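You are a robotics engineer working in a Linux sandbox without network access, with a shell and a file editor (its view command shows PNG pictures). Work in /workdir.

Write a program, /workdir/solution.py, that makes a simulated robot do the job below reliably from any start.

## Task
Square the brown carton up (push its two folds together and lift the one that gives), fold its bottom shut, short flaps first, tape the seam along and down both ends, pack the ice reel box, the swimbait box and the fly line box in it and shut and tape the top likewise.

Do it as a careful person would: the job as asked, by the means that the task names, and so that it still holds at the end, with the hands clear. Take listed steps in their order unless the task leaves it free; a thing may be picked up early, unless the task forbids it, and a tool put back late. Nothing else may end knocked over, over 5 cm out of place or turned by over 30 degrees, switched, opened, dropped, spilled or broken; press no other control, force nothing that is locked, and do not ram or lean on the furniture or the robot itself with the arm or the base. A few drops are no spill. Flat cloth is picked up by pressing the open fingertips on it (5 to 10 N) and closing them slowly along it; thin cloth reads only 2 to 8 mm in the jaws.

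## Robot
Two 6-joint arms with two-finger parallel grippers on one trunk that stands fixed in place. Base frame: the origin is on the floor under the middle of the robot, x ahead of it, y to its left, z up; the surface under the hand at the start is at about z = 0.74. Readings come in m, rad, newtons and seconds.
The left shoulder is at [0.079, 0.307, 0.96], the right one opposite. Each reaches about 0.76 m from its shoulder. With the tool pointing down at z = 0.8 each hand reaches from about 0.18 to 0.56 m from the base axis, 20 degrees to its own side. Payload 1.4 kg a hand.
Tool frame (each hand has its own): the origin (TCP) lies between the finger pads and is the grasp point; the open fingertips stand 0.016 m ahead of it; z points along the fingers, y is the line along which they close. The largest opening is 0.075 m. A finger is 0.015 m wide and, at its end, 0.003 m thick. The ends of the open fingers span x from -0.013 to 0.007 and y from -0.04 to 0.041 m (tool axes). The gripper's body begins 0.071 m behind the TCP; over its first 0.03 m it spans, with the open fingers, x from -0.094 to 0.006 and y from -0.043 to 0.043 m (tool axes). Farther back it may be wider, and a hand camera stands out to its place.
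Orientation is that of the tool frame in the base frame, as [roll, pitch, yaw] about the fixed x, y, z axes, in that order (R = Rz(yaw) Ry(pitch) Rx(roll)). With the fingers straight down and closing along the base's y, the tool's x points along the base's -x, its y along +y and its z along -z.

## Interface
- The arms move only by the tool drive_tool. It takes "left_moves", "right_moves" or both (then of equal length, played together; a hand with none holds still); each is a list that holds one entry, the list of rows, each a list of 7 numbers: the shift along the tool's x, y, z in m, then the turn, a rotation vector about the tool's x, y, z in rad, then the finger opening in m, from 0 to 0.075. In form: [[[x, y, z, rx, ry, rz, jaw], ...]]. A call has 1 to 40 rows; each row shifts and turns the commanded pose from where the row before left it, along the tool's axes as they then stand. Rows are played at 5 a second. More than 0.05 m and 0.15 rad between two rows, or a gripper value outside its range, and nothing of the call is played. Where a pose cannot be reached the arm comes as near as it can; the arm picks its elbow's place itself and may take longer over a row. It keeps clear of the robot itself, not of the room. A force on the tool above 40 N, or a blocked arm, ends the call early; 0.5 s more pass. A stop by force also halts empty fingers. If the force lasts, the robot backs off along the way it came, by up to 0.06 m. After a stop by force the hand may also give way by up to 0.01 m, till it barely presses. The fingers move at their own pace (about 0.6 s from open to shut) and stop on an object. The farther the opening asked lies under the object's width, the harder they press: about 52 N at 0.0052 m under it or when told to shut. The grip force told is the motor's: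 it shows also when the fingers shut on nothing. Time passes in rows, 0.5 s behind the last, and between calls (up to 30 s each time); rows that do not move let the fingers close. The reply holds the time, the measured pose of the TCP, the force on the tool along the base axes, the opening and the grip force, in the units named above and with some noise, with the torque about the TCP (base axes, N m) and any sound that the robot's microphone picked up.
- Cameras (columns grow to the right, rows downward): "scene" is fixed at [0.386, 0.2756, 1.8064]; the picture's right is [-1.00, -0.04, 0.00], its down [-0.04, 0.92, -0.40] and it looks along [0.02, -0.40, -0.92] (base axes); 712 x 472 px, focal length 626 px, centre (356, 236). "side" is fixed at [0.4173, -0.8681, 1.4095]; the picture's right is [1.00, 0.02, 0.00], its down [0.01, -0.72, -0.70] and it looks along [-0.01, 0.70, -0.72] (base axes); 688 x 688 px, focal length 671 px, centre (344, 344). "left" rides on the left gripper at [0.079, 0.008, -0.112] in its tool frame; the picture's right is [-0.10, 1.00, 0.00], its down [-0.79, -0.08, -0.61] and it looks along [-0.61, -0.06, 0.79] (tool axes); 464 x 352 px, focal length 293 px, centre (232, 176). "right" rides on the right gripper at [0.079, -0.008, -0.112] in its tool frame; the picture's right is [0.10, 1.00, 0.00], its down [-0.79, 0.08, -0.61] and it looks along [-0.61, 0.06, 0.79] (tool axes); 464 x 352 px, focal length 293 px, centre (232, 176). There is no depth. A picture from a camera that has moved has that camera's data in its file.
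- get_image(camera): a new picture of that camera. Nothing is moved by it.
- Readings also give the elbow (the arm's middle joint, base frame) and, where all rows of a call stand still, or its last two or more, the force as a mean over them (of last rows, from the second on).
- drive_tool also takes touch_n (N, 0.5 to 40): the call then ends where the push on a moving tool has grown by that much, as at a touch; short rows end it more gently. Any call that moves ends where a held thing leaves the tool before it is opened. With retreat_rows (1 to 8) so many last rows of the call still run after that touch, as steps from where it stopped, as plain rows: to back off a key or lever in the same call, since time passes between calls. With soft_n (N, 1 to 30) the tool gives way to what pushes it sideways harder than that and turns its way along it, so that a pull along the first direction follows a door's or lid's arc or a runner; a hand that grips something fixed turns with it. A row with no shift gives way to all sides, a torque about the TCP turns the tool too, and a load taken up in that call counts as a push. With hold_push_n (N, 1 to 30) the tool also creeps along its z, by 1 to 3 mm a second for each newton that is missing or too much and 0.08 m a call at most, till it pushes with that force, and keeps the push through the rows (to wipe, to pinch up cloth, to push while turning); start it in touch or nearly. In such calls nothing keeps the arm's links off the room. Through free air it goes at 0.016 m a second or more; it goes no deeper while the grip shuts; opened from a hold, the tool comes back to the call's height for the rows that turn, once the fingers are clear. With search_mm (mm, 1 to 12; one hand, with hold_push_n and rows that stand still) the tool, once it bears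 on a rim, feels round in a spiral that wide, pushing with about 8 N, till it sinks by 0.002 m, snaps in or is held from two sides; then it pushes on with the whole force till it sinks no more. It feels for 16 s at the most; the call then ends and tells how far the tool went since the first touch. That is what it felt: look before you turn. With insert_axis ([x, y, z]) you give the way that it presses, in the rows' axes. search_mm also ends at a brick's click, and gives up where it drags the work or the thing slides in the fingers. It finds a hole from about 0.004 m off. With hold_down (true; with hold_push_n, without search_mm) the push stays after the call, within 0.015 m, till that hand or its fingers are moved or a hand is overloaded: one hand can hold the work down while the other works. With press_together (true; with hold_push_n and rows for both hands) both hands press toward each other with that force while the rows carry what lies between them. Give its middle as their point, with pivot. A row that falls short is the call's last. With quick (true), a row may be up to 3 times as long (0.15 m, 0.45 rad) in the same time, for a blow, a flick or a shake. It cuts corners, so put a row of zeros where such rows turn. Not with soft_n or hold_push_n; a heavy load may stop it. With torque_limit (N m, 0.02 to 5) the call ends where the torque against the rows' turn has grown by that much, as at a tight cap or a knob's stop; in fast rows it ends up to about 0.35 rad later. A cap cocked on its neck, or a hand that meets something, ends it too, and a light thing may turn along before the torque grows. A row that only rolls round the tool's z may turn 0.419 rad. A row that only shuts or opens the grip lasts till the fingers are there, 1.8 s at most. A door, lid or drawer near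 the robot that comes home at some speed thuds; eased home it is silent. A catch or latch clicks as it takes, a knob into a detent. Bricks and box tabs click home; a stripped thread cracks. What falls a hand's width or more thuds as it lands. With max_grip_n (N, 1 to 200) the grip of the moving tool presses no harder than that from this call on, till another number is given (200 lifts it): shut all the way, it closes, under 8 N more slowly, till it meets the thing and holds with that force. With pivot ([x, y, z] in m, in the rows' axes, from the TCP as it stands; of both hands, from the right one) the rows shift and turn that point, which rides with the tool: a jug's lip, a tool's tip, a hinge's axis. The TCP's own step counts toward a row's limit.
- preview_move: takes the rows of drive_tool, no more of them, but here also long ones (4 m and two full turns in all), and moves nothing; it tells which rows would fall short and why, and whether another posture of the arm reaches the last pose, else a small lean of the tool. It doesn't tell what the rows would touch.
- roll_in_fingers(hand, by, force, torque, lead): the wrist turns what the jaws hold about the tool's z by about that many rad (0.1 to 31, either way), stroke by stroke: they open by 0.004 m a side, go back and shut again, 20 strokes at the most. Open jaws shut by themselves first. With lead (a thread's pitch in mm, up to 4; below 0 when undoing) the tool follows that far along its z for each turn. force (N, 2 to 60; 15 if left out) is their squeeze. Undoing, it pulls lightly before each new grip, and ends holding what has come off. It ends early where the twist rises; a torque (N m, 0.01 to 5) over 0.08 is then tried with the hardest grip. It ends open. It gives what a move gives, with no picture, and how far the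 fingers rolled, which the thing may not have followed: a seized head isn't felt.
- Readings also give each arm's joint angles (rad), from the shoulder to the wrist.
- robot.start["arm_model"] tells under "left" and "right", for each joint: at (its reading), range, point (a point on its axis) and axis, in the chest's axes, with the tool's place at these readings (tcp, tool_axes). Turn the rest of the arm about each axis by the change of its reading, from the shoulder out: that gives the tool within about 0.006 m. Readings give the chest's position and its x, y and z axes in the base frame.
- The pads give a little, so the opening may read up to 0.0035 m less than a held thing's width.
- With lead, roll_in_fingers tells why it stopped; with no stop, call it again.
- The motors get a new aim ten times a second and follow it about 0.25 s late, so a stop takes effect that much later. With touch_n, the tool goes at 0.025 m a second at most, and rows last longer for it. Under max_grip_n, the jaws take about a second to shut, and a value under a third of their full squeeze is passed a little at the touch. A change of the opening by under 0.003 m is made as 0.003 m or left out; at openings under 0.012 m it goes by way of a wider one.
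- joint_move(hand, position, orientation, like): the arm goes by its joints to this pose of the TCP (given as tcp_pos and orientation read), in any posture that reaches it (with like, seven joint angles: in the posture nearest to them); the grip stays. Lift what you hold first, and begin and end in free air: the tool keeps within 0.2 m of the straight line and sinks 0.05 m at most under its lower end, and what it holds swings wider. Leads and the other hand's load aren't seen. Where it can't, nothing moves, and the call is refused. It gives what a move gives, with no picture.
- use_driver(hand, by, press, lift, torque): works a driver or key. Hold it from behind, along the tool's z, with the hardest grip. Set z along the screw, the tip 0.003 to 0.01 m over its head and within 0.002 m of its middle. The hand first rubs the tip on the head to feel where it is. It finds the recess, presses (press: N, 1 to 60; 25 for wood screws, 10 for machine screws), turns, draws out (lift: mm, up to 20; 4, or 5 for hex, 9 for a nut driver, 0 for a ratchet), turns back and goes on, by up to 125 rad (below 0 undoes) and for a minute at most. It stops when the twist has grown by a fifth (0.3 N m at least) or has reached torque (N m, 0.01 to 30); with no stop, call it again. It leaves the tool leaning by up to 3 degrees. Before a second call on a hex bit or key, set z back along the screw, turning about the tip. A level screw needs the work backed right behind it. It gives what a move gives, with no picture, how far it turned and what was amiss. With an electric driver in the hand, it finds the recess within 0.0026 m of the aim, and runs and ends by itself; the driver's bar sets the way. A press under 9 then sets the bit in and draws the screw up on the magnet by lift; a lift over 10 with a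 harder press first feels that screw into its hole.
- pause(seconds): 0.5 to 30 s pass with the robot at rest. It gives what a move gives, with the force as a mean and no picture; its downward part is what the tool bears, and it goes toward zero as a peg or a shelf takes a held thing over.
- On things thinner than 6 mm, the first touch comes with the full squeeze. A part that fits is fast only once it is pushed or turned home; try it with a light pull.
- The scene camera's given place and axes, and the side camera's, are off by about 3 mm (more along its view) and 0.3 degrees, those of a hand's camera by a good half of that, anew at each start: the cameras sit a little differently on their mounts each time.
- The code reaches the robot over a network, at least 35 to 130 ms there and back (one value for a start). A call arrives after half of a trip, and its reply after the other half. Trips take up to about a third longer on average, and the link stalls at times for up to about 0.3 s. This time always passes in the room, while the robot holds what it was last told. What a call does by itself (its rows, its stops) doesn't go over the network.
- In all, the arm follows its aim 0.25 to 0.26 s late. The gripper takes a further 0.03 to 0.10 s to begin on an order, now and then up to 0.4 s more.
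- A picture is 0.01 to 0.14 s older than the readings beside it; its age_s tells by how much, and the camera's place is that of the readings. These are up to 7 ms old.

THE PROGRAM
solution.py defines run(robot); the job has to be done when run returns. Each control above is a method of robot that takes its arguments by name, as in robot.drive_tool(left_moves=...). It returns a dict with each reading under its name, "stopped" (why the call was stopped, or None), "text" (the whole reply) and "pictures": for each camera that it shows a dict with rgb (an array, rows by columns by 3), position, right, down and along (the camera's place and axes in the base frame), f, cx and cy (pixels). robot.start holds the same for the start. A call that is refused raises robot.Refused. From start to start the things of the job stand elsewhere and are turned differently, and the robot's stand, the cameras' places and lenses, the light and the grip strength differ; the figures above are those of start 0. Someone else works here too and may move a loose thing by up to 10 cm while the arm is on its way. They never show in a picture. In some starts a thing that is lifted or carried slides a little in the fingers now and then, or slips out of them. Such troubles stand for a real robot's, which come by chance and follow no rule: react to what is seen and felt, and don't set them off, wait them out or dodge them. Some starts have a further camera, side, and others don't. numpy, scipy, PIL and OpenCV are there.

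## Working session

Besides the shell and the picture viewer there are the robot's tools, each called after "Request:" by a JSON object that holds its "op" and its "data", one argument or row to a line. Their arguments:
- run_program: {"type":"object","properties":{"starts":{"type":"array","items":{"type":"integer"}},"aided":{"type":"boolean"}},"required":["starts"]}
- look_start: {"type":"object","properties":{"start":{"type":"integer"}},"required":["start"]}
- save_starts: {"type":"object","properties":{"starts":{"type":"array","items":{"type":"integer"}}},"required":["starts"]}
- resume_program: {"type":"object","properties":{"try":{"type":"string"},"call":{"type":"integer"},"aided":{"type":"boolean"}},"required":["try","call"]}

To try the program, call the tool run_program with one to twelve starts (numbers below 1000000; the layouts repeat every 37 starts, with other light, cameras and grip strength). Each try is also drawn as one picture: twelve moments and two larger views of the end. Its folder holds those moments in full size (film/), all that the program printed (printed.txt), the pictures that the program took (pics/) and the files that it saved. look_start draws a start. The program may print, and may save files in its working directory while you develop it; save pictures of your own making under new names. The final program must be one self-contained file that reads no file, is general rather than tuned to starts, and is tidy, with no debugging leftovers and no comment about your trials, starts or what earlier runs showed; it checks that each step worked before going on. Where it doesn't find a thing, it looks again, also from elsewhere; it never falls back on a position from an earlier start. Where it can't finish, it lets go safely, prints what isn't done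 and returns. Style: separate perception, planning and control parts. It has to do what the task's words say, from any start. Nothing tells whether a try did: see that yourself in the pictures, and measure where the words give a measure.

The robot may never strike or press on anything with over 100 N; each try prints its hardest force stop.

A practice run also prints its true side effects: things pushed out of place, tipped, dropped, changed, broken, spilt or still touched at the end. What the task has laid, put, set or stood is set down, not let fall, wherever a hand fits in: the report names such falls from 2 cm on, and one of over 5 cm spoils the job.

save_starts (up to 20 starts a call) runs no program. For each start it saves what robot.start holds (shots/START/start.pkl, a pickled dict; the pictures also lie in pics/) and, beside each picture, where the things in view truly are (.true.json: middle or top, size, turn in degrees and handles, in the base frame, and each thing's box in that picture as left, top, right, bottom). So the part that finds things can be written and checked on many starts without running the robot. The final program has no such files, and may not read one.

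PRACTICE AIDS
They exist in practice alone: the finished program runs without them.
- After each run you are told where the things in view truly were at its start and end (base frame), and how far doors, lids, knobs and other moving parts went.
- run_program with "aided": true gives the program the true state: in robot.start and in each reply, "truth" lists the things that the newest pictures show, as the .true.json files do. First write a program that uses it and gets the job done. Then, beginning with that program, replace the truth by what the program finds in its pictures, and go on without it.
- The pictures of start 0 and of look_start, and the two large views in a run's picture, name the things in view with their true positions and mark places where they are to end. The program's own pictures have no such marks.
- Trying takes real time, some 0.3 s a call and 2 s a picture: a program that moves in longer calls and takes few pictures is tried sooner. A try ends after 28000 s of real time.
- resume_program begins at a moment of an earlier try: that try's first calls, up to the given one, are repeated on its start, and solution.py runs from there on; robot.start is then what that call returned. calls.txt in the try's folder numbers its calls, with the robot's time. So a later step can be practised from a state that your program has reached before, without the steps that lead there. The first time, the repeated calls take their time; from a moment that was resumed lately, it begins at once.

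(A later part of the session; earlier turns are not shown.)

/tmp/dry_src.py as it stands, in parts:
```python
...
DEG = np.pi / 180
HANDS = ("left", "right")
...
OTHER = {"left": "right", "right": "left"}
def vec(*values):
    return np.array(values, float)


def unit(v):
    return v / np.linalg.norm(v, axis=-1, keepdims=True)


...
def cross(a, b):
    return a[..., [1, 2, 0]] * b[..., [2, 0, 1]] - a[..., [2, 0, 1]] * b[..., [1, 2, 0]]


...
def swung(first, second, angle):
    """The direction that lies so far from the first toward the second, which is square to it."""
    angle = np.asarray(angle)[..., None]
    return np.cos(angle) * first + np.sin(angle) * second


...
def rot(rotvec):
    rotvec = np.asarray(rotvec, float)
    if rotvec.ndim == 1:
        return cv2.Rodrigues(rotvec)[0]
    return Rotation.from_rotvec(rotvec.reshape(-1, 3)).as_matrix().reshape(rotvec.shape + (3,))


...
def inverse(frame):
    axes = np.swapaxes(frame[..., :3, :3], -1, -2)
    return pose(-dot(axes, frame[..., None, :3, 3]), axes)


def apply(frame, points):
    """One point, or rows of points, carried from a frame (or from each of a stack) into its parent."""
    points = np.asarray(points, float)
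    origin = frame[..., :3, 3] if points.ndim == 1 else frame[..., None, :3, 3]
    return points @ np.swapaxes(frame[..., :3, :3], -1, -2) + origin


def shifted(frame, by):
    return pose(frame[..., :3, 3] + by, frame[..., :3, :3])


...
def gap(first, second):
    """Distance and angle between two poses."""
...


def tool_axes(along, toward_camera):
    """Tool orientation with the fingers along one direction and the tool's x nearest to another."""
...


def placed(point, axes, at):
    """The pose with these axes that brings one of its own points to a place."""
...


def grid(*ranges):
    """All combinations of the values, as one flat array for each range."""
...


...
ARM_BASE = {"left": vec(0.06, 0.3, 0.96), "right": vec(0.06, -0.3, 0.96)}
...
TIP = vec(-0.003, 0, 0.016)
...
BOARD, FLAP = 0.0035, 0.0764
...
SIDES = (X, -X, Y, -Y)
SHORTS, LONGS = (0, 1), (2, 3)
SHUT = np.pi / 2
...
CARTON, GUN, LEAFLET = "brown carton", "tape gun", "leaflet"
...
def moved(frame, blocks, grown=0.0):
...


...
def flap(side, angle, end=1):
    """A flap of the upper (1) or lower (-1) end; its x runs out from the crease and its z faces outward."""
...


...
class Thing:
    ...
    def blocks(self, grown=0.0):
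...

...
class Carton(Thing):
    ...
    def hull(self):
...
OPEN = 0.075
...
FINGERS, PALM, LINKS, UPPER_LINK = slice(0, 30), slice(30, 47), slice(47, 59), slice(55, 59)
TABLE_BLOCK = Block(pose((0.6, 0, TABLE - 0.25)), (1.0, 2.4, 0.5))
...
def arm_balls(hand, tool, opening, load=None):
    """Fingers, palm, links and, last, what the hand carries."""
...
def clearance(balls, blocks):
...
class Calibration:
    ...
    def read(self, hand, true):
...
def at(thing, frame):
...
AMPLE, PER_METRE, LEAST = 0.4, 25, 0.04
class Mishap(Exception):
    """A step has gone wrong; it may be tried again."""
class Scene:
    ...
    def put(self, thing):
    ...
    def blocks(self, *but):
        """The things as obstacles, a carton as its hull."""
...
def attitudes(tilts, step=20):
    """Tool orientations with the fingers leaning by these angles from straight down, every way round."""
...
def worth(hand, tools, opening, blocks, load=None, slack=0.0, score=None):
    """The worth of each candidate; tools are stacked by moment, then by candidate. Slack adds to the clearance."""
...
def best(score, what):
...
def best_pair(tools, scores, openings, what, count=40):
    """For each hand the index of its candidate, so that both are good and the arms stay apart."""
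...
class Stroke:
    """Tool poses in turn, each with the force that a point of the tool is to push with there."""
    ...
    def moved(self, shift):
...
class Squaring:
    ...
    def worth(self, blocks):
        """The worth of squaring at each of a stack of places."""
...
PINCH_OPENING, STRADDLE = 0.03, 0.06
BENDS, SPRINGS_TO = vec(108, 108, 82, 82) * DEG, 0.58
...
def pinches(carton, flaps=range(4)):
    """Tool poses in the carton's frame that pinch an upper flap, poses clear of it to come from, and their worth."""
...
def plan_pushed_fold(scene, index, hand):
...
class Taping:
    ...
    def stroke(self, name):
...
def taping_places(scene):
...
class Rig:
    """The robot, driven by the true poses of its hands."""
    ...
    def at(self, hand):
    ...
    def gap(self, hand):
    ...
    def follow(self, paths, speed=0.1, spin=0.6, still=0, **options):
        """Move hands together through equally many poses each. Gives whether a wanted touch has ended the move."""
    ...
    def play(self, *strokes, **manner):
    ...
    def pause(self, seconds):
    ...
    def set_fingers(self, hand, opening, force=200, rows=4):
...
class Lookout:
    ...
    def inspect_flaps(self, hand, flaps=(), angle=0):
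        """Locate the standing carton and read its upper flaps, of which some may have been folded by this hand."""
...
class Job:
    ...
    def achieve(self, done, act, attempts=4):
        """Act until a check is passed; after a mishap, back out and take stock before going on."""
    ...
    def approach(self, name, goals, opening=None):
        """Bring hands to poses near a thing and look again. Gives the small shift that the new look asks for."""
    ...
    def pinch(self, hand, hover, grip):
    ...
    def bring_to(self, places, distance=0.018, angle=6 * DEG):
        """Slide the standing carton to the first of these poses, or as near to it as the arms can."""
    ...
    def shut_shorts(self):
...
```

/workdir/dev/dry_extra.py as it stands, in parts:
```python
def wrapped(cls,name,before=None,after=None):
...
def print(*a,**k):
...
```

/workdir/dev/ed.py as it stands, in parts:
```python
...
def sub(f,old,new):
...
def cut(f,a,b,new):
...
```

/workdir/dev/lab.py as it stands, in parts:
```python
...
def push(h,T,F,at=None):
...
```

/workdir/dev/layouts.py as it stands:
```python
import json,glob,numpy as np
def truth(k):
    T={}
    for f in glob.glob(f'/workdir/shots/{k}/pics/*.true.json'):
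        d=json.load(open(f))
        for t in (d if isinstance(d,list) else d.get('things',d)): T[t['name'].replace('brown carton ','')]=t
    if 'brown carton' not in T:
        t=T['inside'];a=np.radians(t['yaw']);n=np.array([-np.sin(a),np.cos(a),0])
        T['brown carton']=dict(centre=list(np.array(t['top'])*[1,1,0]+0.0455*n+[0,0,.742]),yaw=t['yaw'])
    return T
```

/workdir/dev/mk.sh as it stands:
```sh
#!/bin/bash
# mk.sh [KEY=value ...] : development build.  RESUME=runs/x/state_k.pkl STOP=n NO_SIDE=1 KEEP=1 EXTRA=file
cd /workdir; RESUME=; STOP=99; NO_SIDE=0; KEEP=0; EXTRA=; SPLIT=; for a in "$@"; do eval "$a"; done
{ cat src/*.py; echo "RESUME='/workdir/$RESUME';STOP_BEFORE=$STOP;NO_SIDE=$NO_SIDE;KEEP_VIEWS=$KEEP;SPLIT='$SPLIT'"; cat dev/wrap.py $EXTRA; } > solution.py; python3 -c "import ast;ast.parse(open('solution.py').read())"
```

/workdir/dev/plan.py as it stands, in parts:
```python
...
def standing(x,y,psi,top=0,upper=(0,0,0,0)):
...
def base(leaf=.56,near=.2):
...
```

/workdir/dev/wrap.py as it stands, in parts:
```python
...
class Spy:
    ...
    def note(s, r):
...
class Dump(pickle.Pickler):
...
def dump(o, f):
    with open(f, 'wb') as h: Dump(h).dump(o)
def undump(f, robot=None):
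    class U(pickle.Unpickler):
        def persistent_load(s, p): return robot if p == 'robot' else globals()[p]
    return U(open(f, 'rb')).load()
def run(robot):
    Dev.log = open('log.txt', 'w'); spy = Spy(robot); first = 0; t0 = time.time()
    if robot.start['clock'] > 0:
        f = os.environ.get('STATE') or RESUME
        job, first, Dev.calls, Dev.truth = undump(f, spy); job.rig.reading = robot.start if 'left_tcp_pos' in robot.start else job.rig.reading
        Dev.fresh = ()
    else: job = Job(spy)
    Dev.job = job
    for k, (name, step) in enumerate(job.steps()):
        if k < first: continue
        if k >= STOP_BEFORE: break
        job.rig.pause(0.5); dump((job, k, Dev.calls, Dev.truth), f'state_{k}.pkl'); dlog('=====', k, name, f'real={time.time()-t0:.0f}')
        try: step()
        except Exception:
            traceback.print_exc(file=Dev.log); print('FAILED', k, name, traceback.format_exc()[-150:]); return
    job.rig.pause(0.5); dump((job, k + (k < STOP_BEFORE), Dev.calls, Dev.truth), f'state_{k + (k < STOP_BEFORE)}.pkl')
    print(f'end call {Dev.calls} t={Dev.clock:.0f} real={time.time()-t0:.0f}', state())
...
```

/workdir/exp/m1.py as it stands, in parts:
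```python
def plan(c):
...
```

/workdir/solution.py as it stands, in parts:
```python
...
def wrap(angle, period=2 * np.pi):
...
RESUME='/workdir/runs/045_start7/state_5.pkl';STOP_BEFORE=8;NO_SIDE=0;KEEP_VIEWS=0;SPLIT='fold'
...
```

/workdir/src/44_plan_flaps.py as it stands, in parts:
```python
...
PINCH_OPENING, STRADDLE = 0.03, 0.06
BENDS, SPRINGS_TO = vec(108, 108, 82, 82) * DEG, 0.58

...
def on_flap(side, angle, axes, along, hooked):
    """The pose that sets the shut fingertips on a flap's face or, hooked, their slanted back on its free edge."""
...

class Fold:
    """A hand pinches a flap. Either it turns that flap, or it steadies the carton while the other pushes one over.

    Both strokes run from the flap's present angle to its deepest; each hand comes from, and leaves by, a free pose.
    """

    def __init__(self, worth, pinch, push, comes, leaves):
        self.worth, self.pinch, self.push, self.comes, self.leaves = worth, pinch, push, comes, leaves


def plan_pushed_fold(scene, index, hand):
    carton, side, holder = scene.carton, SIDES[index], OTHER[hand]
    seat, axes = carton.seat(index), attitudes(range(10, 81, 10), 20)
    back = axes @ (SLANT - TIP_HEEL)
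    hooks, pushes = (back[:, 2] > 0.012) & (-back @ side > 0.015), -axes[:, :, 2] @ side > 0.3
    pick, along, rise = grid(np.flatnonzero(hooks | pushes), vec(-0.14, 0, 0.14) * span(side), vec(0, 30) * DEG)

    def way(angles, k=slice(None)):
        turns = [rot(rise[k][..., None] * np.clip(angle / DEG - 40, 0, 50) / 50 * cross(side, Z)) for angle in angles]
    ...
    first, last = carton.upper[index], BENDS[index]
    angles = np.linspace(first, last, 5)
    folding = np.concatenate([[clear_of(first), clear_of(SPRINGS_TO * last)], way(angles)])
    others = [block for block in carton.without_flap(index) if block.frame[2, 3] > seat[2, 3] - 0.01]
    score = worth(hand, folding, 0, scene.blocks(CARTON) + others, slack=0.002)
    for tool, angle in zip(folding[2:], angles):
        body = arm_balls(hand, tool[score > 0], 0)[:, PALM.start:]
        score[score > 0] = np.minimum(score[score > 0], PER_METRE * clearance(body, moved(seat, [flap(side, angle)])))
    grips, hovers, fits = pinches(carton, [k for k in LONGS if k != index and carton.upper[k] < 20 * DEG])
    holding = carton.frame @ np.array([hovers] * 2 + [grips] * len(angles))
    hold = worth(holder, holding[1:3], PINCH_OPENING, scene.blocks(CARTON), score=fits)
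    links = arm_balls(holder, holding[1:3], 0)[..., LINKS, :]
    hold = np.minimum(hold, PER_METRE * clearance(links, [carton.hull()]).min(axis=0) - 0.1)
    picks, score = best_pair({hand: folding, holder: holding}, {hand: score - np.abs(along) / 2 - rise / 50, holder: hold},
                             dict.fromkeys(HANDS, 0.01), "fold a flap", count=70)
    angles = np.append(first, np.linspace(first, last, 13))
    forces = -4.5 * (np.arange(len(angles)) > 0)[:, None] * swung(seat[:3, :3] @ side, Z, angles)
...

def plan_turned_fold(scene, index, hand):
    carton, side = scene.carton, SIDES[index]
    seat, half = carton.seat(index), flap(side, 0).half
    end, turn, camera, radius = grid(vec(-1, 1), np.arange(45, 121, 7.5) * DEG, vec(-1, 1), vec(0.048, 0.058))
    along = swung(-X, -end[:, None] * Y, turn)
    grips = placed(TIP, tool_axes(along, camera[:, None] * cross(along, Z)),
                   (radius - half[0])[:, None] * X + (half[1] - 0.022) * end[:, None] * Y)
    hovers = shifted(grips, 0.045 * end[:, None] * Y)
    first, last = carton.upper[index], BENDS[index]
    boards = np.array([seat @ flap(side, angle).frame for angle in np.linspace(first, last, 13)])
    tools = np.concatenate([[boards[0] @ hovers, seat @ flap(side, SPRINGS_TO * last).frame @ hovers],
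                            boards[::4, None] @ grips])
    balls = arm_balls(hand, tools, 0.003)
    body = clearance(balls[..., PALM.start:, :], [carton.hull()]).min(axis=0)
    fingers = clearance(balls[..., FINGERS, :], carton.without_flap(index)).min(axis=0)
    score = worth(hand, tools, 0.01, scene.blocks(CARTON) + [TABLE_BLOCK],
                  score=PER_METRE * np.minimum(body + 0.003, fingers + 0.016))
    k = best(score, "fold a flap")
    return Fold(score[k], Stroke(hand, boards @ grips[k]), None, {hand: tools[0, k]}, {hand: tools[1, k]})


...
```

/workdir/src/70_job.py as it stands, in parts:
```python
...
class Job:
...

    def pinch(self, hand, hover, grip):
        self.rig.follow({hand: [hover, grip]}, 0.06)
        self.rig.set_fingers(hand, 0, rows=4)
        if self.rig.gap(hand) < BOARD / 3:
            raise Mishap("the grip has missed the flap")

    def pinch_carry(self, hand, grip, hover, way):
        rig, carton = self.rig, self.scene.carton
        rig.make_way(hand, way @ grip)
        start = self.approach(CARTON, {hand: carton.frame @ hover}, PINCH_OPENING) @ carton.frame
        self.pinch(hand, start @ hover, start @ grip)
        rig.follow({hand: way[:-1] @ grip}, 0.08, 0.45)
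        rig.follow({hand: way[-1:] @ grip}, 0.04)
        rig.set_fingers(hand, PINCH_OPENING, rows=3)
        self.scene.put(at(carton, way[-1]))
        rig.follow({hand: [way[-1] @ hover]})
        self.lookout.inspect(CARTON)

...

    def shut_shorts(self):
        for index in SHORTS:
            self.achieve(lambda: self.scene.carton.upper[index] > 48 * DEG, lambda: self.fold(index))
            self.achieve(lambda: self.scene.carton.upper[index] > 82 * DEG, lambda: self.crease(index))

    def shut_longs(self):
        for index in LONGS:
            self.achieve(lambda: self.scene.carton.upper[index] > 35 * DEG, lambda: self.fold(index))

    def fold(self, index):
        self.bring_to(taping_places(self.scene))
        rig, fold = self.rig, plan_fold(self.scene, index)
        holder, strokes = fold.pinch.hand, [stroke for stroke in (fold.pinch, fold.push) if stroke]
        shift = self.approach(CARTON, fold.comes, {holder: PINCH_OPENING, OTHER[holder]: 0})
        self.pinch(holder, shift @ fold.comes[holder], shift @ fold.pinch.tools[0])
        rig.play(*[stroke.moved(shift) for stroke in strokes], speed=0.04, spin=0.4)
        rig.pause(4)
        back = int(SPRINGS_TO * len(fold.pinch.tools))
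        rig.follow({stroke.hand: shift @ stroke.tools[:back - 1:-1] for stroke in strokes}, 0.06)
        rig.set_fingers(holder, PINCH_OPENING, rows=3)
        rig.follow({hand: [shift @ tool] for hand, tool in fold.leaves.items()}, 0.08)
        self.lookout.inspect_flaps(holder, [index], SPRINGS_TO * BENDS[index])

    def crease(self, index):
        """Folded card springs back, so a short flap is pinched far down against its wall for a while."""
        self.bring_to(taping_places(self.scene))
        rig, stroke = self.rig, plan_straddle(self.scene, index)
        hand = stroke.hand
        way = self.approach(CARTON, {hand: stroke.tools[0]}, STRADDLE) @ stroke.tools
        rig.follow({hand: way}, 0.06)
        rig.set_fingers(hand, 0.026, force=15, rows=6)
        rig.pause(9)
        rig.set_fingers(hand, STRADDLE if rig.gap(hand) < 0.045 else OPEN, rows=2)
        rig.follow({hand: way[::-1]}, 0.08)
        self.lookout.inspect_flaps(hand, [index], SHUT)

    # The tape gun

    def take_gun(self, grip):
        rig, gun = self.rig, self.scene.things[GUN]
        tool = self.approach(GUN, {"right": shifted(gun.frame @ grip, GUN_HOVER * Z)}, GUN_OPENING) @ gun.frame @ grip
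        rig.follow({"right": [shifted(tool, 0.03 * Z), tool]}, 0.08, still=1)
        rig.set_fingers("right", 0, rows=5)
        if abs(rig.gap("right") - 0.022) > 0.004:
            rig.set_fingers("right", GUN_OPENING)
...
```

```bash
cd /workdir && cat dev/ed.py && cat dev/st8.py dev/plan.py && grep -n "PINCH_OPENING\|STRADDLE\|plan_straddle" src/*.py dev/dry_extra.py && cat src/45_plan_carry.py
```

```text
import os;os.chdir('/workdir')
import glob
def F(f): return glob.glob('src/'+f+'*')[0] if f[0].isdigit() else f
def sub(f,old,new):
    f=F(f);s=open(f).read();assert s.count(old)==1,(f,old,s.count(old));open(f,'w').write(s.replace(old,new))
def cut(f,a,b,new):
    f=F(f);s=open(f).read();assert s.count(a)==1,(f,a,s.count(a));i=s.index(a);j=s.index(b,i+1) if b else len(s);open(f,'w').write(s[:i]+new+s[j:])
exec(open('/workdir/dev/plan.py').read())
for x,y,psi in [(.425,-.19,-45),(.40,-.16,-45),(.425,-.19,-55),(.44,-.19,-50),(.41,-.20,-40),(.44,-.17,-40)]:
  for top in (0,1):
    o=f'{x} {y} {psi} top{top}'
    for i,up in enumerate([(0,0,0,0),(89,0,0,0),(89,89,0,0),(89,89,48,0)]):
        s=base(.6);s.put(standing(x,y,psi,top,up));t=time.time() if i==0 else t
        try:
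            r=plan_fold(s,i);k=r.push or r.pinch;c=inverse(s.carton.frame)@k.tools[1]
            o+=f' | {k.hand[0] if r.push else k.hand[0].upper()} {r.worth:.2f} z{c[:3,2].round(1)}'
        except Mishap: o+=' | ---'
    print(o,f'{time.time()-t:.1f}')
import sys,glob,time,pickle,json
sys.path[:0]=['/workdir/dev']
exec(''.join(open(f).read() for f in sorted(glob.glob('/workdir/src/[1-4]*.py'))))
np.set_printoptions(precision=3,suppress=True,linewidth=200)
from layouts import truth
LEAF=pickle.load(open('/workdir/dev/leaf.pkl','rb'))
def edges(near,left=.38): return np.array([[-1,0,near],[0,1,-left],[1,0,-1.],[0,-1,-.8]])
def xyy(f): return f"({f[0,3]:.3f},{f[1,3]:.3f},{heading(f[:3,0])/DEG:.0f})"
def standing(x,y,psi,top=0,upper=(0,0,0,0)):
    c=Carton(0,vec(*upper)*DEG,[SHUT*top]*4);c.frame=c.resting(upright(vec(x,y,0),psi*DEG));return c
def base(leaf=.56,near=.2):
    s=Scene();s.table=edges(near);s.put(at(leaflet(),upright(vec(leaf,-.15,TABLE),0)));return s
src/44_plan_flaps.py:6:PINCH_OPENING, STRADDLE = 0.03, 0.06
src/44_plan_flaps.py:20:    fingers = both_fingers(PINCH_OPENING)
src/44_plan_flaps.py:83:    hold = worth(holder, holding[1:3], PINCH_OPENING, scene.blocks(CARTON), score=fits)
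src/44_plan_flaps.py:127:def plan_straddle(scene, index):
src/44_plan_flaps.py:140:        scores.append(worth(hand, ways[-1], STRADDLE, beside) - np.abs(along))
src/45_plan_carry.py:26:        first = worth(hand, carton.frame @ np.array([all_hovers, all_grips]), PINCH_OPENING, blocks, score=fits)
src/70_job.py:174:        start = self.approach(CARTON, {hand: carton.frame @ hover}, PINCH_OPENING) @ carton.frame
src/70_job.py:178:        rig.set_fingers(hand, PINCH_OPENING, rows=3)
src/70_job.py:221:        shift = self.approach(CARTON, fold.comes, {holder: PINCH_OPENING, OTHER[holder]: 0})
src/70_job.py:227:        rig.set_fingers(holder, PINCH_OPENING, rows=3)
src/70_job.py:234:        rig, stroke = self.rig, plan_straddle(self.scene, index)
src/70_job.py:236:        way = self.approach(CARTON, {hand: stroke.tools[0]}, STRADDLE) @ stroke.tools
src/70_job.py:240:        rig.set_fingers(hand, STRADDLE if rig.gap(hand) < 0.045 else OPEN, rows=2)
dev/dry_extra.py:26:wrapped(None,'plan_straddle',None,lambda r,*a:notes.append(f's{r.worth:.2f}'))
# ----------------------------------------------------------------------------------------------
# Planning: moving and turning the squared carton
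# ----------------------------------------------------------------------------------------------

def carry_way(thing, goal, lift, count=9):
    """Poses from where a thing is to a goal, a little over the table all the way."""
    return shifted(thing.resting(between(thing.frame, goal, np.linspace(0, 1, count))), lift * Z)


def way_room(scene, carton, way):
    """How far the carton stays from other things and from the robot's body."""
    hull = at(carton, pose()).hull()
    points = apply(way, hull.rim(0, 0.04)).reshape(-1, 3)
    return clearance(with_radii(points, np.zeros(len(points))), scene.blocks(CARTON) + TRUNK)


def plan_pinch(scene, goals, lift):
    """A hand, its grip on an upper flap, where it comes from, and the carton's way to one of the goals.

    The first goals are preferred.
    """
    carton = scene.carton
    all_grips, all_hovers, fits = pinches(carton)
    blocks, plans = scene.blocks(CARTON) + [TABLE_BLOCK], []
    for hand in HANDS:
        first = worth(hand, carton.frame @ np.array([all_hovers, all_grips]), PINCH_OPENING, blocks, score=fits)
        keep = np.argsort(-first)[:min(np.sum(first > LEAST), 400)]
        grips, hovers = all_grips[keep], all_hovers[keep]
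        for rank, goal in enumerate(goals if len(keep) else ()):
            way = carry_way(carton, goal, lift)
            room = way_room(scene, carton, way) - min(way_room(scene, carton, way[:1]) - 0.01, 0)
            frames = np.concatenate([carton.frame[None], way[::2], goal[None]])
            tools = np.concatenate([[carton.frame @ hovers], way[::2, None] @ grips, [goal @ hovers]])
            score = worth(hand, tools[1:], 0.01, blocks, score=np.minimum(first[keep], PER_METRE * room))
            for frame, moment in zip(frames, tools):
                good = score > 0
                links = arm_balls(hand, moment[good], 0)[:, LINKS]
                score[good] = np.minimum(score[good], PER_METRE * clearance(links, [at(carton, frame).hull()]) - 0.1)
            k = score.argmax()
            plans.append((score[k] - 0.002 * rank, hand, grips[k], hovers[k], np.concatenate([way, goal[None]])))
    return plans[best(vec(0, *[plan[0] for plan in plans]), "move the carton") - 1]


def palms(end):
    """Tool poses in the carton's frame that set both open fingertips on an end wall; and the point that touches."""
    round_about, slant, camera = grid(np.arange(0, 360, 10) * DEG, np.arange(15, 66, 10) * DEG, vec(-1, 1))
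    leaning = swung(Y, Z, round_about)
    points = np.where(camera[:, None] > 0, TIP_TOE, TIP_HEEL)
    axes = tool_axes(-swung(end, leaning, slant), -camera[:, None] * leaning)
    return placed(points, axes, end * (INSIDE[0] / 2 + BOARD)), points


def plan_squeeze(scene, goals, force=6):
    """Strokes in which both hands take the carton between them by its end walls and carry it to one of the goals."""
    carton, plans = scene.carton, []
    blocks = scene.blocks(CARTON) + [TABLE_BLOCK]
    ends = {hand: X * SIDE[hand] * np.sign(carton.frame[1, 0]) for hand in HANDS}
    grips, points, first = {}, {}, {}
    for hand, end in ends.items():
        tools, touching = palms(end)
        score = worth(hand, [carton.frame @ shifted(tools, 0.025 * end)], OPEN, blocks + [carton.hull()])
        body = moved_balls(tools, PALM_BALLS)
        keep = (score > LEAST) & (clearance(body, [at(carton, pose()).hull()]) > 0.008)
        grips[hand], points[hand], first[hand] = tools[keep], touching[keep], score[keep]
    for rank, goal in enumerate(goals if all(map(len, grips.values())) else ()):
        way = np.concatenate([carton.frame[None], carry_way(carton, goal, 0.02), goal[None]])
        room = PER_METRE * way_room(scene, carton, way[2:])
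        tools = {hand: np.concatenate([way[1::2, None] @ shifted(grips[hand], -0.008 * end),
                                       [goal @ shifted(grips[hand], 0.025 * end)]]) for hand, end in ends.items()}
        scores = {hand: worth(hand, tools[hand], OPEN, blocks, score=np.minimum(first[hand], room)) for hand in HANDS}
        plans.append((min(score.max() for score in scores.values()) - 0.002 * rank, way,
                      {hand: scores[hand].argmax() for hand in HANDS}))
    score, way, picks = plans[best(vec(0, *[plan[0] for plan in plans]), "turn the carton over") - 1]
    way = np.concatenate([way[:1], way[:1], way, way[-1:], way[-1:]])
    off, firm = np.zeros((len(way), 1)), np.ones((len(way), 1))
    off[[0, -1]], firm[[0, 1, -2, -1]] = 0.025, 0
    return [Stroke(hand, way @ shifted(grips[hand][picks[hand]], off * end), -force * firm * (way[:, :3, :3] @ end),
                   points[hand][picks[hand]], score) for hand, end in ends.items()], way[-1]
```

```bash
cd /workdir && cat > /tmp/e.py <<'EOF'
exec(open('/workdir/dev/ed.py').read())
cut('44','class Fold:','def plan_pushed_fold','''class Clasp:
    """A hand's way to a hold on the carton, its opening on that way, and to what it then shuts, how hard."""

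    def __init__(self, hand, tools, astride=False):
        self.hand, self.tools = hand, np.asarray(tools)
        self.opening, self.shut, self.force = (STRADDLE, 0.026, 15) if astride else (PINCH_OPENING, 0, 200)


def pinch_ways(scene, index, hand):
    """Candidate ways to pinch a flap, and their worth."""
    grips, hovers, fits = pinches(scene.carton, [index])
    ways = scene.carton.frame @ np.array([hovers, grips])
    links = clearance(arm_balls(hand, ways, 0)[..., LINKS, :], [scene.carton.hull()]).min(axis=0)
    return ways, worth(hand, ways, PINCH_OPENING, scene.blocks(CARTON), score=np.minimum(fits, PER_METRE * links - 0.1))


def straddle_ways(scene, index, hand):
    """Candidate ways down astride an end wall, with one finger outside it and the other on its folded flap."""
    carton, side = scene.carton, SIDES[index]
    seat, across = carton.seat(index), cross(Z, side)
    tilt, camera, along = grid(np.arange(-45, 46, 3) * DEG, vec(-1, 1), np.arange(-0.03, 0.031, 0.01))
    axes = tool_axes(swung(-Z, across, tilt), camera[:, None] * across)
    spots = crease(side) - 0.015 * side + along[:, None] * across
    over, high, low = (seat @ placed(TIP, axes, spots + height * Z) for height in (0.095, 0.05, -0.037))
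    outward = cross(unit((seat[:3, 3] - ARM_BASE[hand]) * (1, 1, 0)), Z)
    ways = np.array([placed(TIP, rot(18 * DEG * outward) @ over[:, :3, :3], apply(over, TIP)), high, low])
    beside = [block for k in LONGS for block in carton.blocks()[3 * k:3 * k + 2]] + scene.blocks(CARTON)
    return ways, worth(hand, ways, STRADDLE, beside) - np.abs(along)


def plan_straddle(scene, index):
    ways, scores = zip(*[straddle_ways(scene, index, hand) for hand in HANDS])
    hand, k = best(np.array(scores), "crease a short flap")
    return Clasp(HANDS[hand], ways[hand][:, k], astride=True)


class Fold:
    """A hand clasps the carton. Either it turns the flap that it holds, or the other hand pushes over the one opposite.

    The strokes run from the flap's present angle to its deepest; each hand comes from a free pose and leaves by a way.
    """

    def __init__(self, worth, clasp, strokes, comes, leaves):
        self.worth, self.clasp, self.strokes, self.comes, self.leaves = worth, clasp, strokes, comes, leaves


''')
cut('44',"    grips, hovers, fits = pinches(carton, [k for k in LONGS",'def plan_turned_fold','''    astride = index in SHORTS and carton.upper[index ^ 1] > FOLDED
    ways, hold = (straddle_ways if astride else pinch_ways)(scene, index ^ 1, holder)
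    picks, score = best_pair({hand: folding, holder: ways[[0, 0] + [-1] * len(angles)]},
                             {hand: score - np.abs(along) / 2 - rise / 50, holder: hold},
                             {hand: 0, holder: PINCH_OPENING}, "fold a flap", count=70)
    angles, clasp = np.append(first, np.linspace(first, last, 13)), Clasp(holder, ways[:, picks[holder]], astride)
    forces = -4.5 * (np.arange(len(angles)) > 0)[:, None] * swung(seat[:3, :3] @ side, Z, angles)
    strokes = [Stroke(holder, clasp.tools[[-1] * len(angles)], -forces * (1, 1, 0)),
               Stroke(hand, way(angles, picks[hand]), forces)]
    return Fold(score, clasp, strokes, {holder: clasp.tools[0], hand: folding[0, picks[hand]]},
                {hand: folding[1:2, picks[hand]], holder: clasp.tools[-2::-1]})


''')
cut('44',"    return Fold(score[k], Stroke(hand, boards",None,'''    return Fold(score[k] + 0.06, Clasp(hand, tools[[0, 2], k]), [Stroke(hand, boards @ grips[k])], {hand: tools[0, k]},
                {hand: tools[1:2, k]})


def plan_fold(scene, index):
    manners = [plan_turned_fold] * (index in LONGS)
    manners += [plan_pushed_fold] * bool(index in SHORTS or scene.carton.upper[index ^ 1] < 20 * DEG)
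    folds = []
    for manner, hand in itertools.product(manners, HANDS):
        with contextlib.suppress(Mishap):
            folds.append(manner(scene, index, hand))
    return folds[best(vec(0, *[fold.worth for fold in folds]), "fold a flap") - 1]


''')
sub('44',"BENDS, SPRINGS_TO = vec(108, 108, 82, 82) * DEG, 0.58","BENDS, SPRINGS_TO, FOLDED = vec(108, 108, 82, 82) * DEG, 0.58, 48 * DEG")
cut('70',"    def pinch(self, hand, hover, grip):","    def pinch_carry",'''    def clasp(self, clasp, shift):
        self.rig.follow({clasp.hand: shift @ clasp.tools}, 0.06)
        self.rig.set_fingers(clasp.hand, clasp.shut, clasp.force, rows=5)
        if self.rig.gap(clasp.hand) < BOARD / 3:
            raise Mishap("the grip has missed the flap")

    def unclasp(self, clasp):
        self.rig.set_fingers(clasp.hand, min(max(clasp.opening, self.rig.gap(clasp.hand) + 0.02), OPEN), rows=3)

''')
sub('70',"""        start = self.approach(CARTON, {hand: carton.frame @ hover}, PINCH_OPENING) @ carton.frame
        self.pinch(hand, start @ hover, start @ grip)
""","""        clasp = Clasp(hand, [carton.frame @ hover, carton.frame @ grip])
        self.clasp(clasp, self.approach(CARTON, {hand: clasp.tools[0]}, clasp.opening))
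""")
sub('70',"""        rig.set_fingers(hand, PINCH_OPENING, rows=3)
        self.scene.put(at(carton, way[-1]))""","""        self.unclasp(clasp)
        self.scene.put(at(carton, way[-1]))""")
cut('70',"    def shut_shorts(self):","    def shut_longs",'''    def shut_shorts(self):
        for index in SHORTS:
            self.achieve(lambda: self.scene.carton.upper[index] > FOLDED, lambda: self.fold(index))
        for index in SHORTS[::-1]:
            self.achieve(lambda: self.scene.carton.upper[index] > 82 * DEG, lambda: self.crease(index))

''')
cut('70',"    def fold(self, index):","    # The tape gun",'''    def fold(self, index):
        self.bring_to(taping_places(self.scene))
        rig, fold = self.rig, plan_fold(self.scene, index)
        holder = fold.clasp.hand
        shift = self.approach(CARTON, fold.comes, {holder: fold.clasp.opening, OTHER[holder]: 0})
        self.clasp(fold.clasp, shift)
        rig.play(*[stroke.moved(shift) for stroke in fold.strokes], speed=0.04, spin=0.4)
        rig.pause(4)
        back = int(SPRINGS_TO * len(fold.strokes[0].tools))
        rig.follow({stroke.hand: shift @ stroke.tools[:back - 1:-1] for stroke in fold.strokes}, 0.06)
        self.unclasp(fold.clasp)
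        for hand, way in fold.leaves.items():
            rig.follow({hand: shift @ way}, 0.08)
        self.lookout.inspect_flaps(holder, [index], SPRINGS_TO * BENDS[index])

    def crease(self, index):
        """Folded card springs back, so a short flap is pinched far down against its wall for a while."""
        self.bring_to(taping_places(self.scene))
        clasp = plan_straddle(self.scene, index)
        shift = self.approach(CARTON, {clasp.hand: clasp.tools[0]}, clasp.opening)
        self.clasp(clasp, shift)
        self.rig.pause(9)
        self.unclasp(clasp)
        self.rig.follow({clasp.hand: shift @ clasp.tools[::-1]}, 0.08)
        self.lookout.inspect_flaps(clasp.hand, [index], SHUT)

''')
sub('dev/st8.py',"k=r.push or r.pinch;","k=r.strokes[-1];")
sub('dev/st8.py',"if r.push else","if len(r.strokes)>1 else")
sub('dev/st8.py',"(89,0,0,0)","(62,0,0,0)")
EOF
python3 /tmp/e.py; python3 dev/st8.py; cat dev/dry_extra.py
```

```text
0.425 -0.19 -45 top0 | --- | l 0.13 z[ 0.6 -0.2 -0.8] | L 0.33 z[ 0.9  0.  -0.4] | L 0.28 z[ 0.9 -0.  -0.4] 3.7
0.425 -0.19 -45 top1 | --- | l 0.23 z[ 0.6 -0.2 -0.8] | l 0.39 z[ 0.7 -0.6 -0.5] | L 0.17 z[ 0.9 -0.1 -0.5] 4.2
0.4 -0.16 -45 top0 | --- | l 0.17 z[ 0.6  0.  -0.8] | L 0.30 z[ 0.9  0.  -0.4] | L 0.21 z[ 0.9 -0.  -0.4] 4.0
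0.4 -0.16 -45 top1 | r 0.20 z[-0.3  0.6 -0.8] | l 0.24 z[ 0.5 -0.  -0.9] | l 0.39 z[ 0.7 -0.6 -0.5] | --- 4.7
0.425 -0.19 -55 top0 | --- | l 0.17 z[ 0.6  0.  -0.8] | L 0.30 z[ 0.9  0.  -0.4] | L 0.31 z[ 0.9 -0.  -0.4] 3.9
0.425 -0.19 -55 top1 | --- | l 0.24 z[ 0.6  0.  -0.8] | l 0.37 z[ 0.9 -0.3 -0.3] | L 0.19 z[ 0.9 -0.1 -0.5] 4.5
0.44 -0.19 -50 top0 | --- | l 0.12 z[ 0.6 -0.  -0.8] | L 0.32 z[ 0.9  0.  -0.4] | L 0.30 z[ 0.9 -0.  -0.4] 3.9
0.44 -0.19 -50 top1 | --- | l 0.22 z[ 0.8  0.  -0.6] | l 0.38 z[ 0.9 -0.3 -0.3] | L 0.19 z[ 0.9 -0.1 -0.5] 4.5
0.41 -0.2 -40 top0 | --- | l 0.14 z[ 0.7  0.3 -0.6] | L 0.37 z[ 0.9  0.  -0.4] | L 0.27 z[ 0.9 -0.  -0.4] 4.1
0.41 -0.2 -40 top1 | r 0.13 z[ 0.1  0.2 -1. ] | l 0.24 z[ 0.6  0.2 -0.8] | l 0.39 z[ 0.7 -0.6 -0.5] | --- 4.6
0.44 -0.17 -40 top0 | --- | l 0.12 z[ 0.8  0.  -0.6] | L 0.34 z[ 0.9  0.  -0.4] | L 0.27 z[ 0.9 -0.  -0.4] 4.1
0.44 -0.17 -40 top1 | r 0.12 z[ 0.1  0.2 -1. ] | l 0.22 z[ 0.5  0.  -0.9] | l 0.39 z[ 0.7 -0.6 -0.5] | L 0.13 z[ 0.9 -0.1 -0.5] 4.6
def wrapped(cls,name,before=None,after=None):
    old=getattr(cls,name) if cls else globals()[name]
    def f(*a,**k):
        if before:before(*a,**k)
        r=old(*a,**k)
        if after:after(r,*a,**k)
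        return r
    setattr(cls,name,f) if cls else globals().__setitem__(name,f)
wrapped(Job,'take',lambda s,name,hand,grip:Rig.fake_gap.update({hand:width_in(s.scene.things[name],grip)-.002}))
wrapped(Job,'release',None,lambda r,s,hand,o:Rig.fake_gap.pop(hand,0))
wrapped(Job,'transfer',lambda s,name,goals:notes.append('T'+name[0]))
wrapped(Job,'pinch',lambda s,h,*a:Rig.fake_gap.update({h:.003}),lambda r,s,h,*a:Rig.fake_gap.pop(h,0))
wrapped(None,'plan_fold',None,lambda r,*a:notes.append(f"f{r.push.hand[0] if r.push else r.pinch.hand[0].upper()}{r.worth:.2f}"))
wrapped(Job,'pull',lambda s,name:notes.append('pull'))
wrapped(Job,'slide',lambda s:notes.append('S'))
wrapped(Job,'square',lambda s:notes.append('sq'+xyy(s.scene.carton.place())))
wrapped(None,'plan_pinch',None,lambda r,*a:sys._getframe(3).f_code.co_name!='stand_up_worth' and notes.append(f'pinch{r[1][0]}{r[0]:.2f}'+xyy(r[4][-1])))
def print(*a,**k):
    if a and a[0]=='trying again:': notes.append(f'[{a[1]}]')
    else: __builtins__.print(*a,**k)
wrapped(Job,'take_gun',lambda s,grip:(Rig.fake_gap.update({'right':.022}),notes.append('G')))
wrapped(Job,'lay_gun',lambda s,goal:notes.append('g'+xyy(goal)))
wrapped(Job,'put_in',lambda s,name:notes.append('P'+name[0]))
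wrapped(None,'plan_packing',None,lambda r,*a:notes.append(f'{r[1][0]}{r[0]-1:.2f}'))
wrapped(None,'plan_squeeze',None,lambda r,*a:notes.append(f'roll{r[0][0].worth:.2f}'+xyy(r[1])))
wrapped(None,'plan_straddle',None,lambda r,*a:notes.append(f's{r.worth:.2f}'))
wrapped(Taping,'__init__',None,lambda r,s,*a:notes.append(f'tape{s.worth:.2f}'))
```

```bash
cd /workdir && cat > dev/st9.py <<'EOF'
exec(open('/workdir/dev/plan.py').read())
_bp=best_pair
def best_pair(tools,scores,*a,**k):
    note.append(' '.join(f'{h[0]}{scores[h].max():.2f}/{(scores[h]>.1).sum()}' for h in HANDS));return _bp(tools,scores,*a,**k)
for x,y,psi in [(.425,-.19,-45),(.40,-.16,-45),(.425,-.19,-55),(.40,-.1,-70),(.38,-.03,-90)]:
  for top in (0,1):
    o=f'{x} {y} {psi} top{top}'
    for i,hand,up in [(0,'right',(0,0,0,0)),(1,'left',(62,0,0,0)),(1,'left',(0,0,0,0)),(0,'right',(0,62,0,0))]:
        s=base(.6);s.put(standing(x,y,psi,top,up));note=[]
        try:
            r=plan_pushed_fold(s,i,hand);o+=f' | {r.worth:.2f}'
        except Mishap: o+=' | ----'
        o+=f' ({note[0]})'
    print(o)
EOF
python3 dev/st9.py
```

```text
0.425 -0.19 -45 top0 | ---- (l-0.52/0 r0.35/71) | 0.13 (l0.40/333 r0.12/4) | 0.39 (l0.40/333 r0.38/84) | ---- (l-0.25/0 r0.34/33)
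0.425 -0.19 -45 top1 | ---- (l-0.04/0 r0.38/121) | 0.23 (l0.40/366 r0.22/8) | 0.42 (l0.40/366 r0.40/117) | ---- (l-0.01/0 r0.38/58)
0.4 -0.16 -45 top0 | ---- (l-0.22/0 r0.35/91) | 0.17 (l0.40/402 r0.15/6) | 0.40 (l0.40/402 r0.38/94) | ---- (l-0.01/0 r0.34/47)
0.4 -0.16 -45 top1 | 0.20 (l0.19/23 r0.39/139) | 0.24 (l0.40/385 r0.23/8) | 0.42 (l0.40/385 r0.40/128) | 0.13 (l0.13/8 r0.39/68)
0.425 -0.19 -55 top0 | ---- (l-0.76/0 r0.35/110) | 0.17 (l0.40/354 r0.15/5) | 0.42 (l0.40/354 r0.40/93) | ---- (l-0.62/0 r0.32/52)
0.425 -0.19 -55 top1 | ---- (l-0.23/0 r0.38/180) | 0.24 (l0.40/418 r0.23/8) | 0.42 (l0.40/418 r0.40/124) | ---- (l-0.22/0 r0.38/91)
0.4 -0.1 -70 top0 | 0.29 (l0.28/50 r0.37/285) | 0.19 (l0.40/460 r0.18/7) | 0.42 (l0.40/460 r0.40/107) | 0.10 (l0.09/0 r0.34/197)
0.4 -0.1 -70 top1 | 0.38 (l0.36/166 r0.39/556) | 0.24 (l0.40/556 r0.23/8) | 0.42 (l0.40/557 r0.40/136) | 0.22 (l0.21/8 r0.39/424)
0.38 -0.03 -90 top0 | 0.41 (l0.39/100 r0.40/548) | 0.20 (l0.40/524 r0.19/8) | 0.42 (l0.40/540 r0.40/113) | 0.17 (l0.16/7 r0.40/506)
0.38 -0.03 -90 top1 | 0.42 (l0.40/136 r0.40/748) | 0.24 (l0.40/628 r0.23/8) | 0.42 (l0.40/694 r0.40/144) | 0.24 (l0.23/8 r0.40/642)
```

```bash
cd /workdir && cp src/44_plan_flaps.py dev/old44_turned.py && cat > /tmp/e.py <<'EOF'
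exec(open('/workdir/dev/ed.py').read())
cut('44','def pinch_ways','def plan_pushed_fold','''def plan_straddle(scene, index):
    """A way down astride an end wall, with one finger outside it and the other on its folded flap."""
    carton, side = scene.carton, SIDES[index]
    seat, across = carton.seat(index), cross(Z, side)
    tilt, camera, along = grid(np.arange(-45, 46, 3) * DEG, vec(-1, 1), np.arange(-0.03, 0.031, 0.01))
    axes = tool_axes(swung(-Z, across, tilt), camera[:, None] * across)
    spots = crease(side) - 0.015 * side + along[:, None] * across
    over, high, low = (seat @ placed(TIP, axes, spots + height * Z) for height in (0.095, 0.05, -0.037))
    beside = [block for k in LONGS for block in carton.blocks()[3 * k:3 * k + 2]] + scene.blocks(CARTON)
    ways, scores = [], []
    for hand in HANDS:
        outward = cross(unit((seat[:3, 3] - ARM_BASE[hand]) * (1, 1, 0)), Z)
        ways.append(np.array([placed(TIP, rot(18 * DEG * outward) @ over[:, :3, :3], apply(over, TIP)), high, low]))
        scores.append(worth(hand, ways[-1], STRADDLE, beside) - np.abs(along))
    hand, k = best(np.array(scores), "crease a short flap")
    return Clasp(HANDS[hand], ways[hand][:, k], astride=True)


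def backings(scene, index, hand):
    """Candidate ways that set the shut fingertips on the middle of a wall, just under its flap; and their worth."""
    carton, side, axes = scene.carton, SIDES[index], attitudes(range(20, 91, 10), 20)
    axes = axes[-axes[:, :, 2] @ side > 0.35]
    tools = shifted(on_flap(side, 0, axes, np.zeros(len(axes)), np.zeros(len(axes), bool)), -0.068 * Z)
    ways = carton.seat(index) @ np.array([shifted(tools, 0.03 * side), tools])
    body = clearance(arm_balls(hand, ways[1], 0)[:, FINGERS.stop:], [carton.hull()])
    return ways, worth(hand, ways, 0, scene.blocks(CARTON) + [TABLE_BLOCK], score=PER_METRE * body)


''')
cut('44',"    astride = index in SHORTS and",None,'''    backing, hold = backings(scene, index ^ 1, holder)
    picks, score = best_pair({hand: folding, holder: backing[[0, 0] + [1] * len(angles)]},
                             {hand: score - np.abs(along) / 2 - rise / 50, holder: hold},
                             dict.fromkeys(HANDS, 0), "fold a flap", count=70)
    angles = np.append(first, np.linspace(first, last, 13))
    forces = -4.5 * (np.arange(len(angles)) > 0)[:, None] * swung(seat[:3, :3] @ side, Z, angles)
    (comes, leaves), (hover, back) = folding[:2, picks[hand]], backing[:, picks[holder]]
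    return Fold([Stroke(hand, way(angles, picks[hand]), forces, worth=score),
                 Stroke(holder, [back] * len(angles), -forces * (1, 1, 0))],
                {hand: comes, holder: hover}, {hand: leaves, holder: hover})


def plan_fold(scene, index):
    folds = []
    for hand in HANDS:
        with contextlib.suppress(Mishap):
            folds.append(fold_with(scene, index, hand))
    return folds[best(vec(0, *[fold.strokes[0].worth for fold in folds]), "fold a flap") - 1]


''')
sub('44','def plan_pushed_fold(scene, index, hand):','''class Fold:
    """One hand pushes a flap over while the other backs the wall opposite. Both come from and leave to free poses."""

    def __init__(self, strokes, comes, leaves):
        self.strokes, self.comes, self.leaves = strokes, comes, leaves


def fold_with(scene, index, hand):''')
cut('70',"        holder = fold.clasp.hand","    def crease",'''        shift = self.approach(CARTON, fold.comes, 0)
        rig.play(*[stroke.moved(shift) for stroke in fold.strokes], speed=0.04, spin=0.4)
        rig.pause(4)
        back = int(SPRINGS_TO * len(fold.strokes[0].tools))
        rig.follow({stroke.hand: shift @ [*stroke.tools[:back - 1:-1], fold.leaves[stroke.hand]] for stroke in fold.strokes}, 0.06)
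        self.lookout.inspect_flaps(fold.strokes[0].hand, [index], SPRINGS_TO * BENDS[index])

''')
sub('70',"""            self.achieve(lambda: self.scene.carton.upper[index] > FOLDED, lambda: self.fold(index))
        for index in SHORTS[::-1]:
""","""            self.achieve(lambda: self.scene.carton.upper[index] > FOLDED, lambda: self.fold(index))
""")
sub('dev/dry_extra.py',"""wrapped(Job,'pinch',lambda s,h,*a:Rig.fake_gap.update({h:.003}),lambda r,s,h,*a:Rig.fake_gap.pop(h,0))""","""wrapped(Job,'clasp',lambda s,c,*a:Rig.fake_gap.update({c.hand:.003}),lambda r,s,c,*a:Rig.fake_gap.pop(c.hand,0))""")
sub('dev/dry_extra.py',"""f"f{r.push.hand[0] if r.push else r.pinch.hand[0].upper()}{r.worth:.2f}\"""","""f"f{r.strokes[0].hand[0]}{r.strokes[0].worth:.2f}\"""")
sub('dev/dry_extra.py',"""notes.append(f's{r.worth:.2f}')""","""notes.append(f's{r.hand[0]}')""")
EOF
python3 /tmp/e.py; cat > dev/st8.py <<'EOF'
exec(open('/workdir/dev/plan.py').read())
for x,y,psi in [(.425,-.19,-45),(.40,-.16,-45),(.425,-.19,-55),(.44,-.19,-50),(.41,-.20,-40),(.44,-.17,-40)]:
  for top in (0,1):
    o=f'{x} {y} {psi} top{top}'
    for i,up in enumerate([(0,0,0,0),(89,0,0,0),(89,89,0,0),(89,89,48,0)]):
        s=base(.6);s.put(standing(x,y,psi,top,up));t=time.time() if i==0 else t
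        try:
            r=plan_fold(s,i);k=r.strokes[0];c=inverse(s.carton.frame)@k.tools[1]
            o+=f' | {k.hand[0]} {k.worth:.2f} z{c[:3,2].round(1)}'
        except Mishap: o+=' | ---'
    print(o,f'{time.time()-t:.1f}')
EOF
python3 dev/st8.py
```

```text
0.425 -0.19 -45 top0 | r 0.35 z[ 0.5  0.2 -0.9] | l 0.27 z[ 0.6 -0.2 -0.8] | l 0.42 z[ 0.7 -0.6 -0.5] | r 0.42 z[ 0.3  0.6 -0.8] 4.8
0.425 -0.19 -45 top1 | r 0.40 z[ 0.3  0.2 -0.9] | l 0.34 z[ 0.6 -0.2 -0.8] | l 0.42 z[ 0.7 -0.6 -0.5] | r 0.42 z[-0.1  0.5 -0.9] 5.6
0.4 -0.16 -45 top0 | r 0.35 z[ 0.5  0.2 -0.9] | l 0.33 z[ 0.6  0.  -0.8] | l 0.41 z[ 0.7 -0.6 -0.5] | r 0.42 z[ 0.1  0.6 -0.8] 5.5
0.4 -0.16 -45 top1 | r 0.41 z[ 0.3  0.2 -0.9] | l 0.40 z[ 0.5 -0.  -0.9] | l 0.42 z[ 0.7 -0.6 -0.5] | r 0.42 z[-0.1  0.5 -0.9] 6.1
0.425 -0.19 -55 top0 | r 0.34 z[ 0.2  0.4 -0.9] | l 0.38 z[ 0.6  0.  -0.8] | l 0.41 z[ 0.9 -0.3 -0.3] | r 0.34 z[ 0.1  0.6 -0.8] 5.1
0.425 -0.19 -55 top1 | r 0.40 z[ 0.3  0.2 -0.9] | l 0.40 z[ 0.6  0.  -0.8] | l 0.41 z[ 0.9 -0.3 -0.3] | r 0.34 z[ 0.1  0.3 -0.9] 5.9
0.44 -0.19 -50 top0 | r 0.34 z[ 0.2  0.4 -0.9] | l 0.33 z[ 0.6 -0.  -0.8] | l 0.41 z[ 0.9 -0.3 -0.3] | r 0.36 z[ 0.3  0.6 -0.8] 5.0
0.44 -0.19 -50 top1 | r 0.39 z[ 0.3  0.2 -0.9] | l 0.39 z[ 0.8  0.  -0.6] | l 0.41 z[ 0.7 -0.6 -0.5] | r 0.36 z[ 0.4  0.3 -0.9] 5.7
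0.41 -0.2 -40 top0 | r 0.37 z[ 0.5  0.2 -0.9] | l 0.21 z[ 0.7  0.3 -0.6] | l 0.42 z[ 0.7 -0.6 -0.5] | r 0.42 z[ 0.5  0.4 -0.8] 5.0
0.41 -0.2 -40 top1 | r 0.41 z[ 0.3  0.2 -0.9] | l 0.27 z[ 0.6  0.2 -0.8] | l 0.42 z[ 0.7 -0.6 -0.3] | r 0.42 z[-0.1  0.6 -0.8] 5.7
0.44 -0.17 -40 top0 | r 0.34 z[ 0.5  0.2 -0.9] | l 0.22 z[ 0.8  0.  -0.6] | l 0.42 z[ 0.7 -0.6 -0.5] | r 0.42 z[ 0.1  0.8 -0.6] 5.1
0.44 -0.17 -40 top1 | r 0.38 z[ 0.3  0.2 -0.9] | l 0.28 z[ 0.5  0.  -0.9] | l 0.42 z[ 0.7 -0.6 -0.5] | r 0.42 z[-0.1  0.6 -0.8] 5.8
```

```bash
cd /workdir && cat > /tmp/e.py <<'EOF'
exec(open('/workdir/dev/ed.py').read())
sub('dev/wrap.py',"""        f = os.environ.get('STATE') or RESUME
""","""        f = os.environ.get('STATE') or RESUME
        if not f.endswith('pkl'):
            f = min(glob.glob('/workdir/runs/*/state_*.key'), key=lambda p: np.abs(np.loadtxt(p) - state_key(robot.start)).sum())[:-3] + 'pkl'
            print('state', f[14:], np.abs(np.loadtxt(f[:-3] + 'key') - state_key(robot.start)).sum().round(3))
""")
sub('dev/wrap.py',"""    with open(f, 'wb') as h: Dump(h).dump(o)
""","""    with open(f, 'wb') as h: Dump(h).dump(o)
    np.savetxt(f[:-3] + 'key', state_key(o[0].rig.reading))
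def state_key(r): return vec(r['clock'] / 1000, *r['left_tcp_pos'], *r['right_tcp_pos'], *r['left_joint angles'], *r['right_joint angles'])
""")
EOF
python3 /tmp/e.py; dev/mk.sh STOP=8 SPLIT=fold; cat > /tmp/k.py <<'EOF'
exec(open('/workdir/solution.py').read())
for f in glob.glob('/workdir/runs/045*/state_*.pkl'):
    j=undump(f); np.savetxt(f[:-3]+'key',state_key(j[0].rig.reading)); print(f,j[2])
EOF
python3 /tmp/k.py
```

```text
/workdir/runs/045_start5/state_4.pkl 133
/workdir/runs/045_start5/state_3.pkl 112
/workdir/runs/045_start5/state_1.pkl 33
/workdir/runs/045_start5/state_0.pkl 1
/workdir/runs/045_start5/state_2.pkl 34
/workdir/runs/045_start0/state_7.pkl 358
/workdir/runs/045_start0/state_6.pkl 280
/workdir/runs/045_start0/state_5.pkl 124
/workdir/runs/045_start0/state_4.pkl 108
/workdir/runs/045_start0/state_3.pkl 87
/workdir/runs/045_start0/state_1.pkl 37
/workdir/runs/045_start0/state_0.pkl 1
/workdir/runs/045_start0/state_2.pkl 75
/workdir/runs/045_start7/state_7.pkl 303
/workdir/runs/045_start7/state_6.pkl 250
/workdir/runs/045_start7/state_5.pkl 135
/workdir/runs/045_start7/state_4.pkl 118
/workdir/runs/045_start7/state_3.pkl 96
/workdir/runs/045_start7/state_1.pkl 33
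/workdir/runs/045_start7/state_0.pkl 1
/workdir/runs/045_start7/state_2.pkl 83
```

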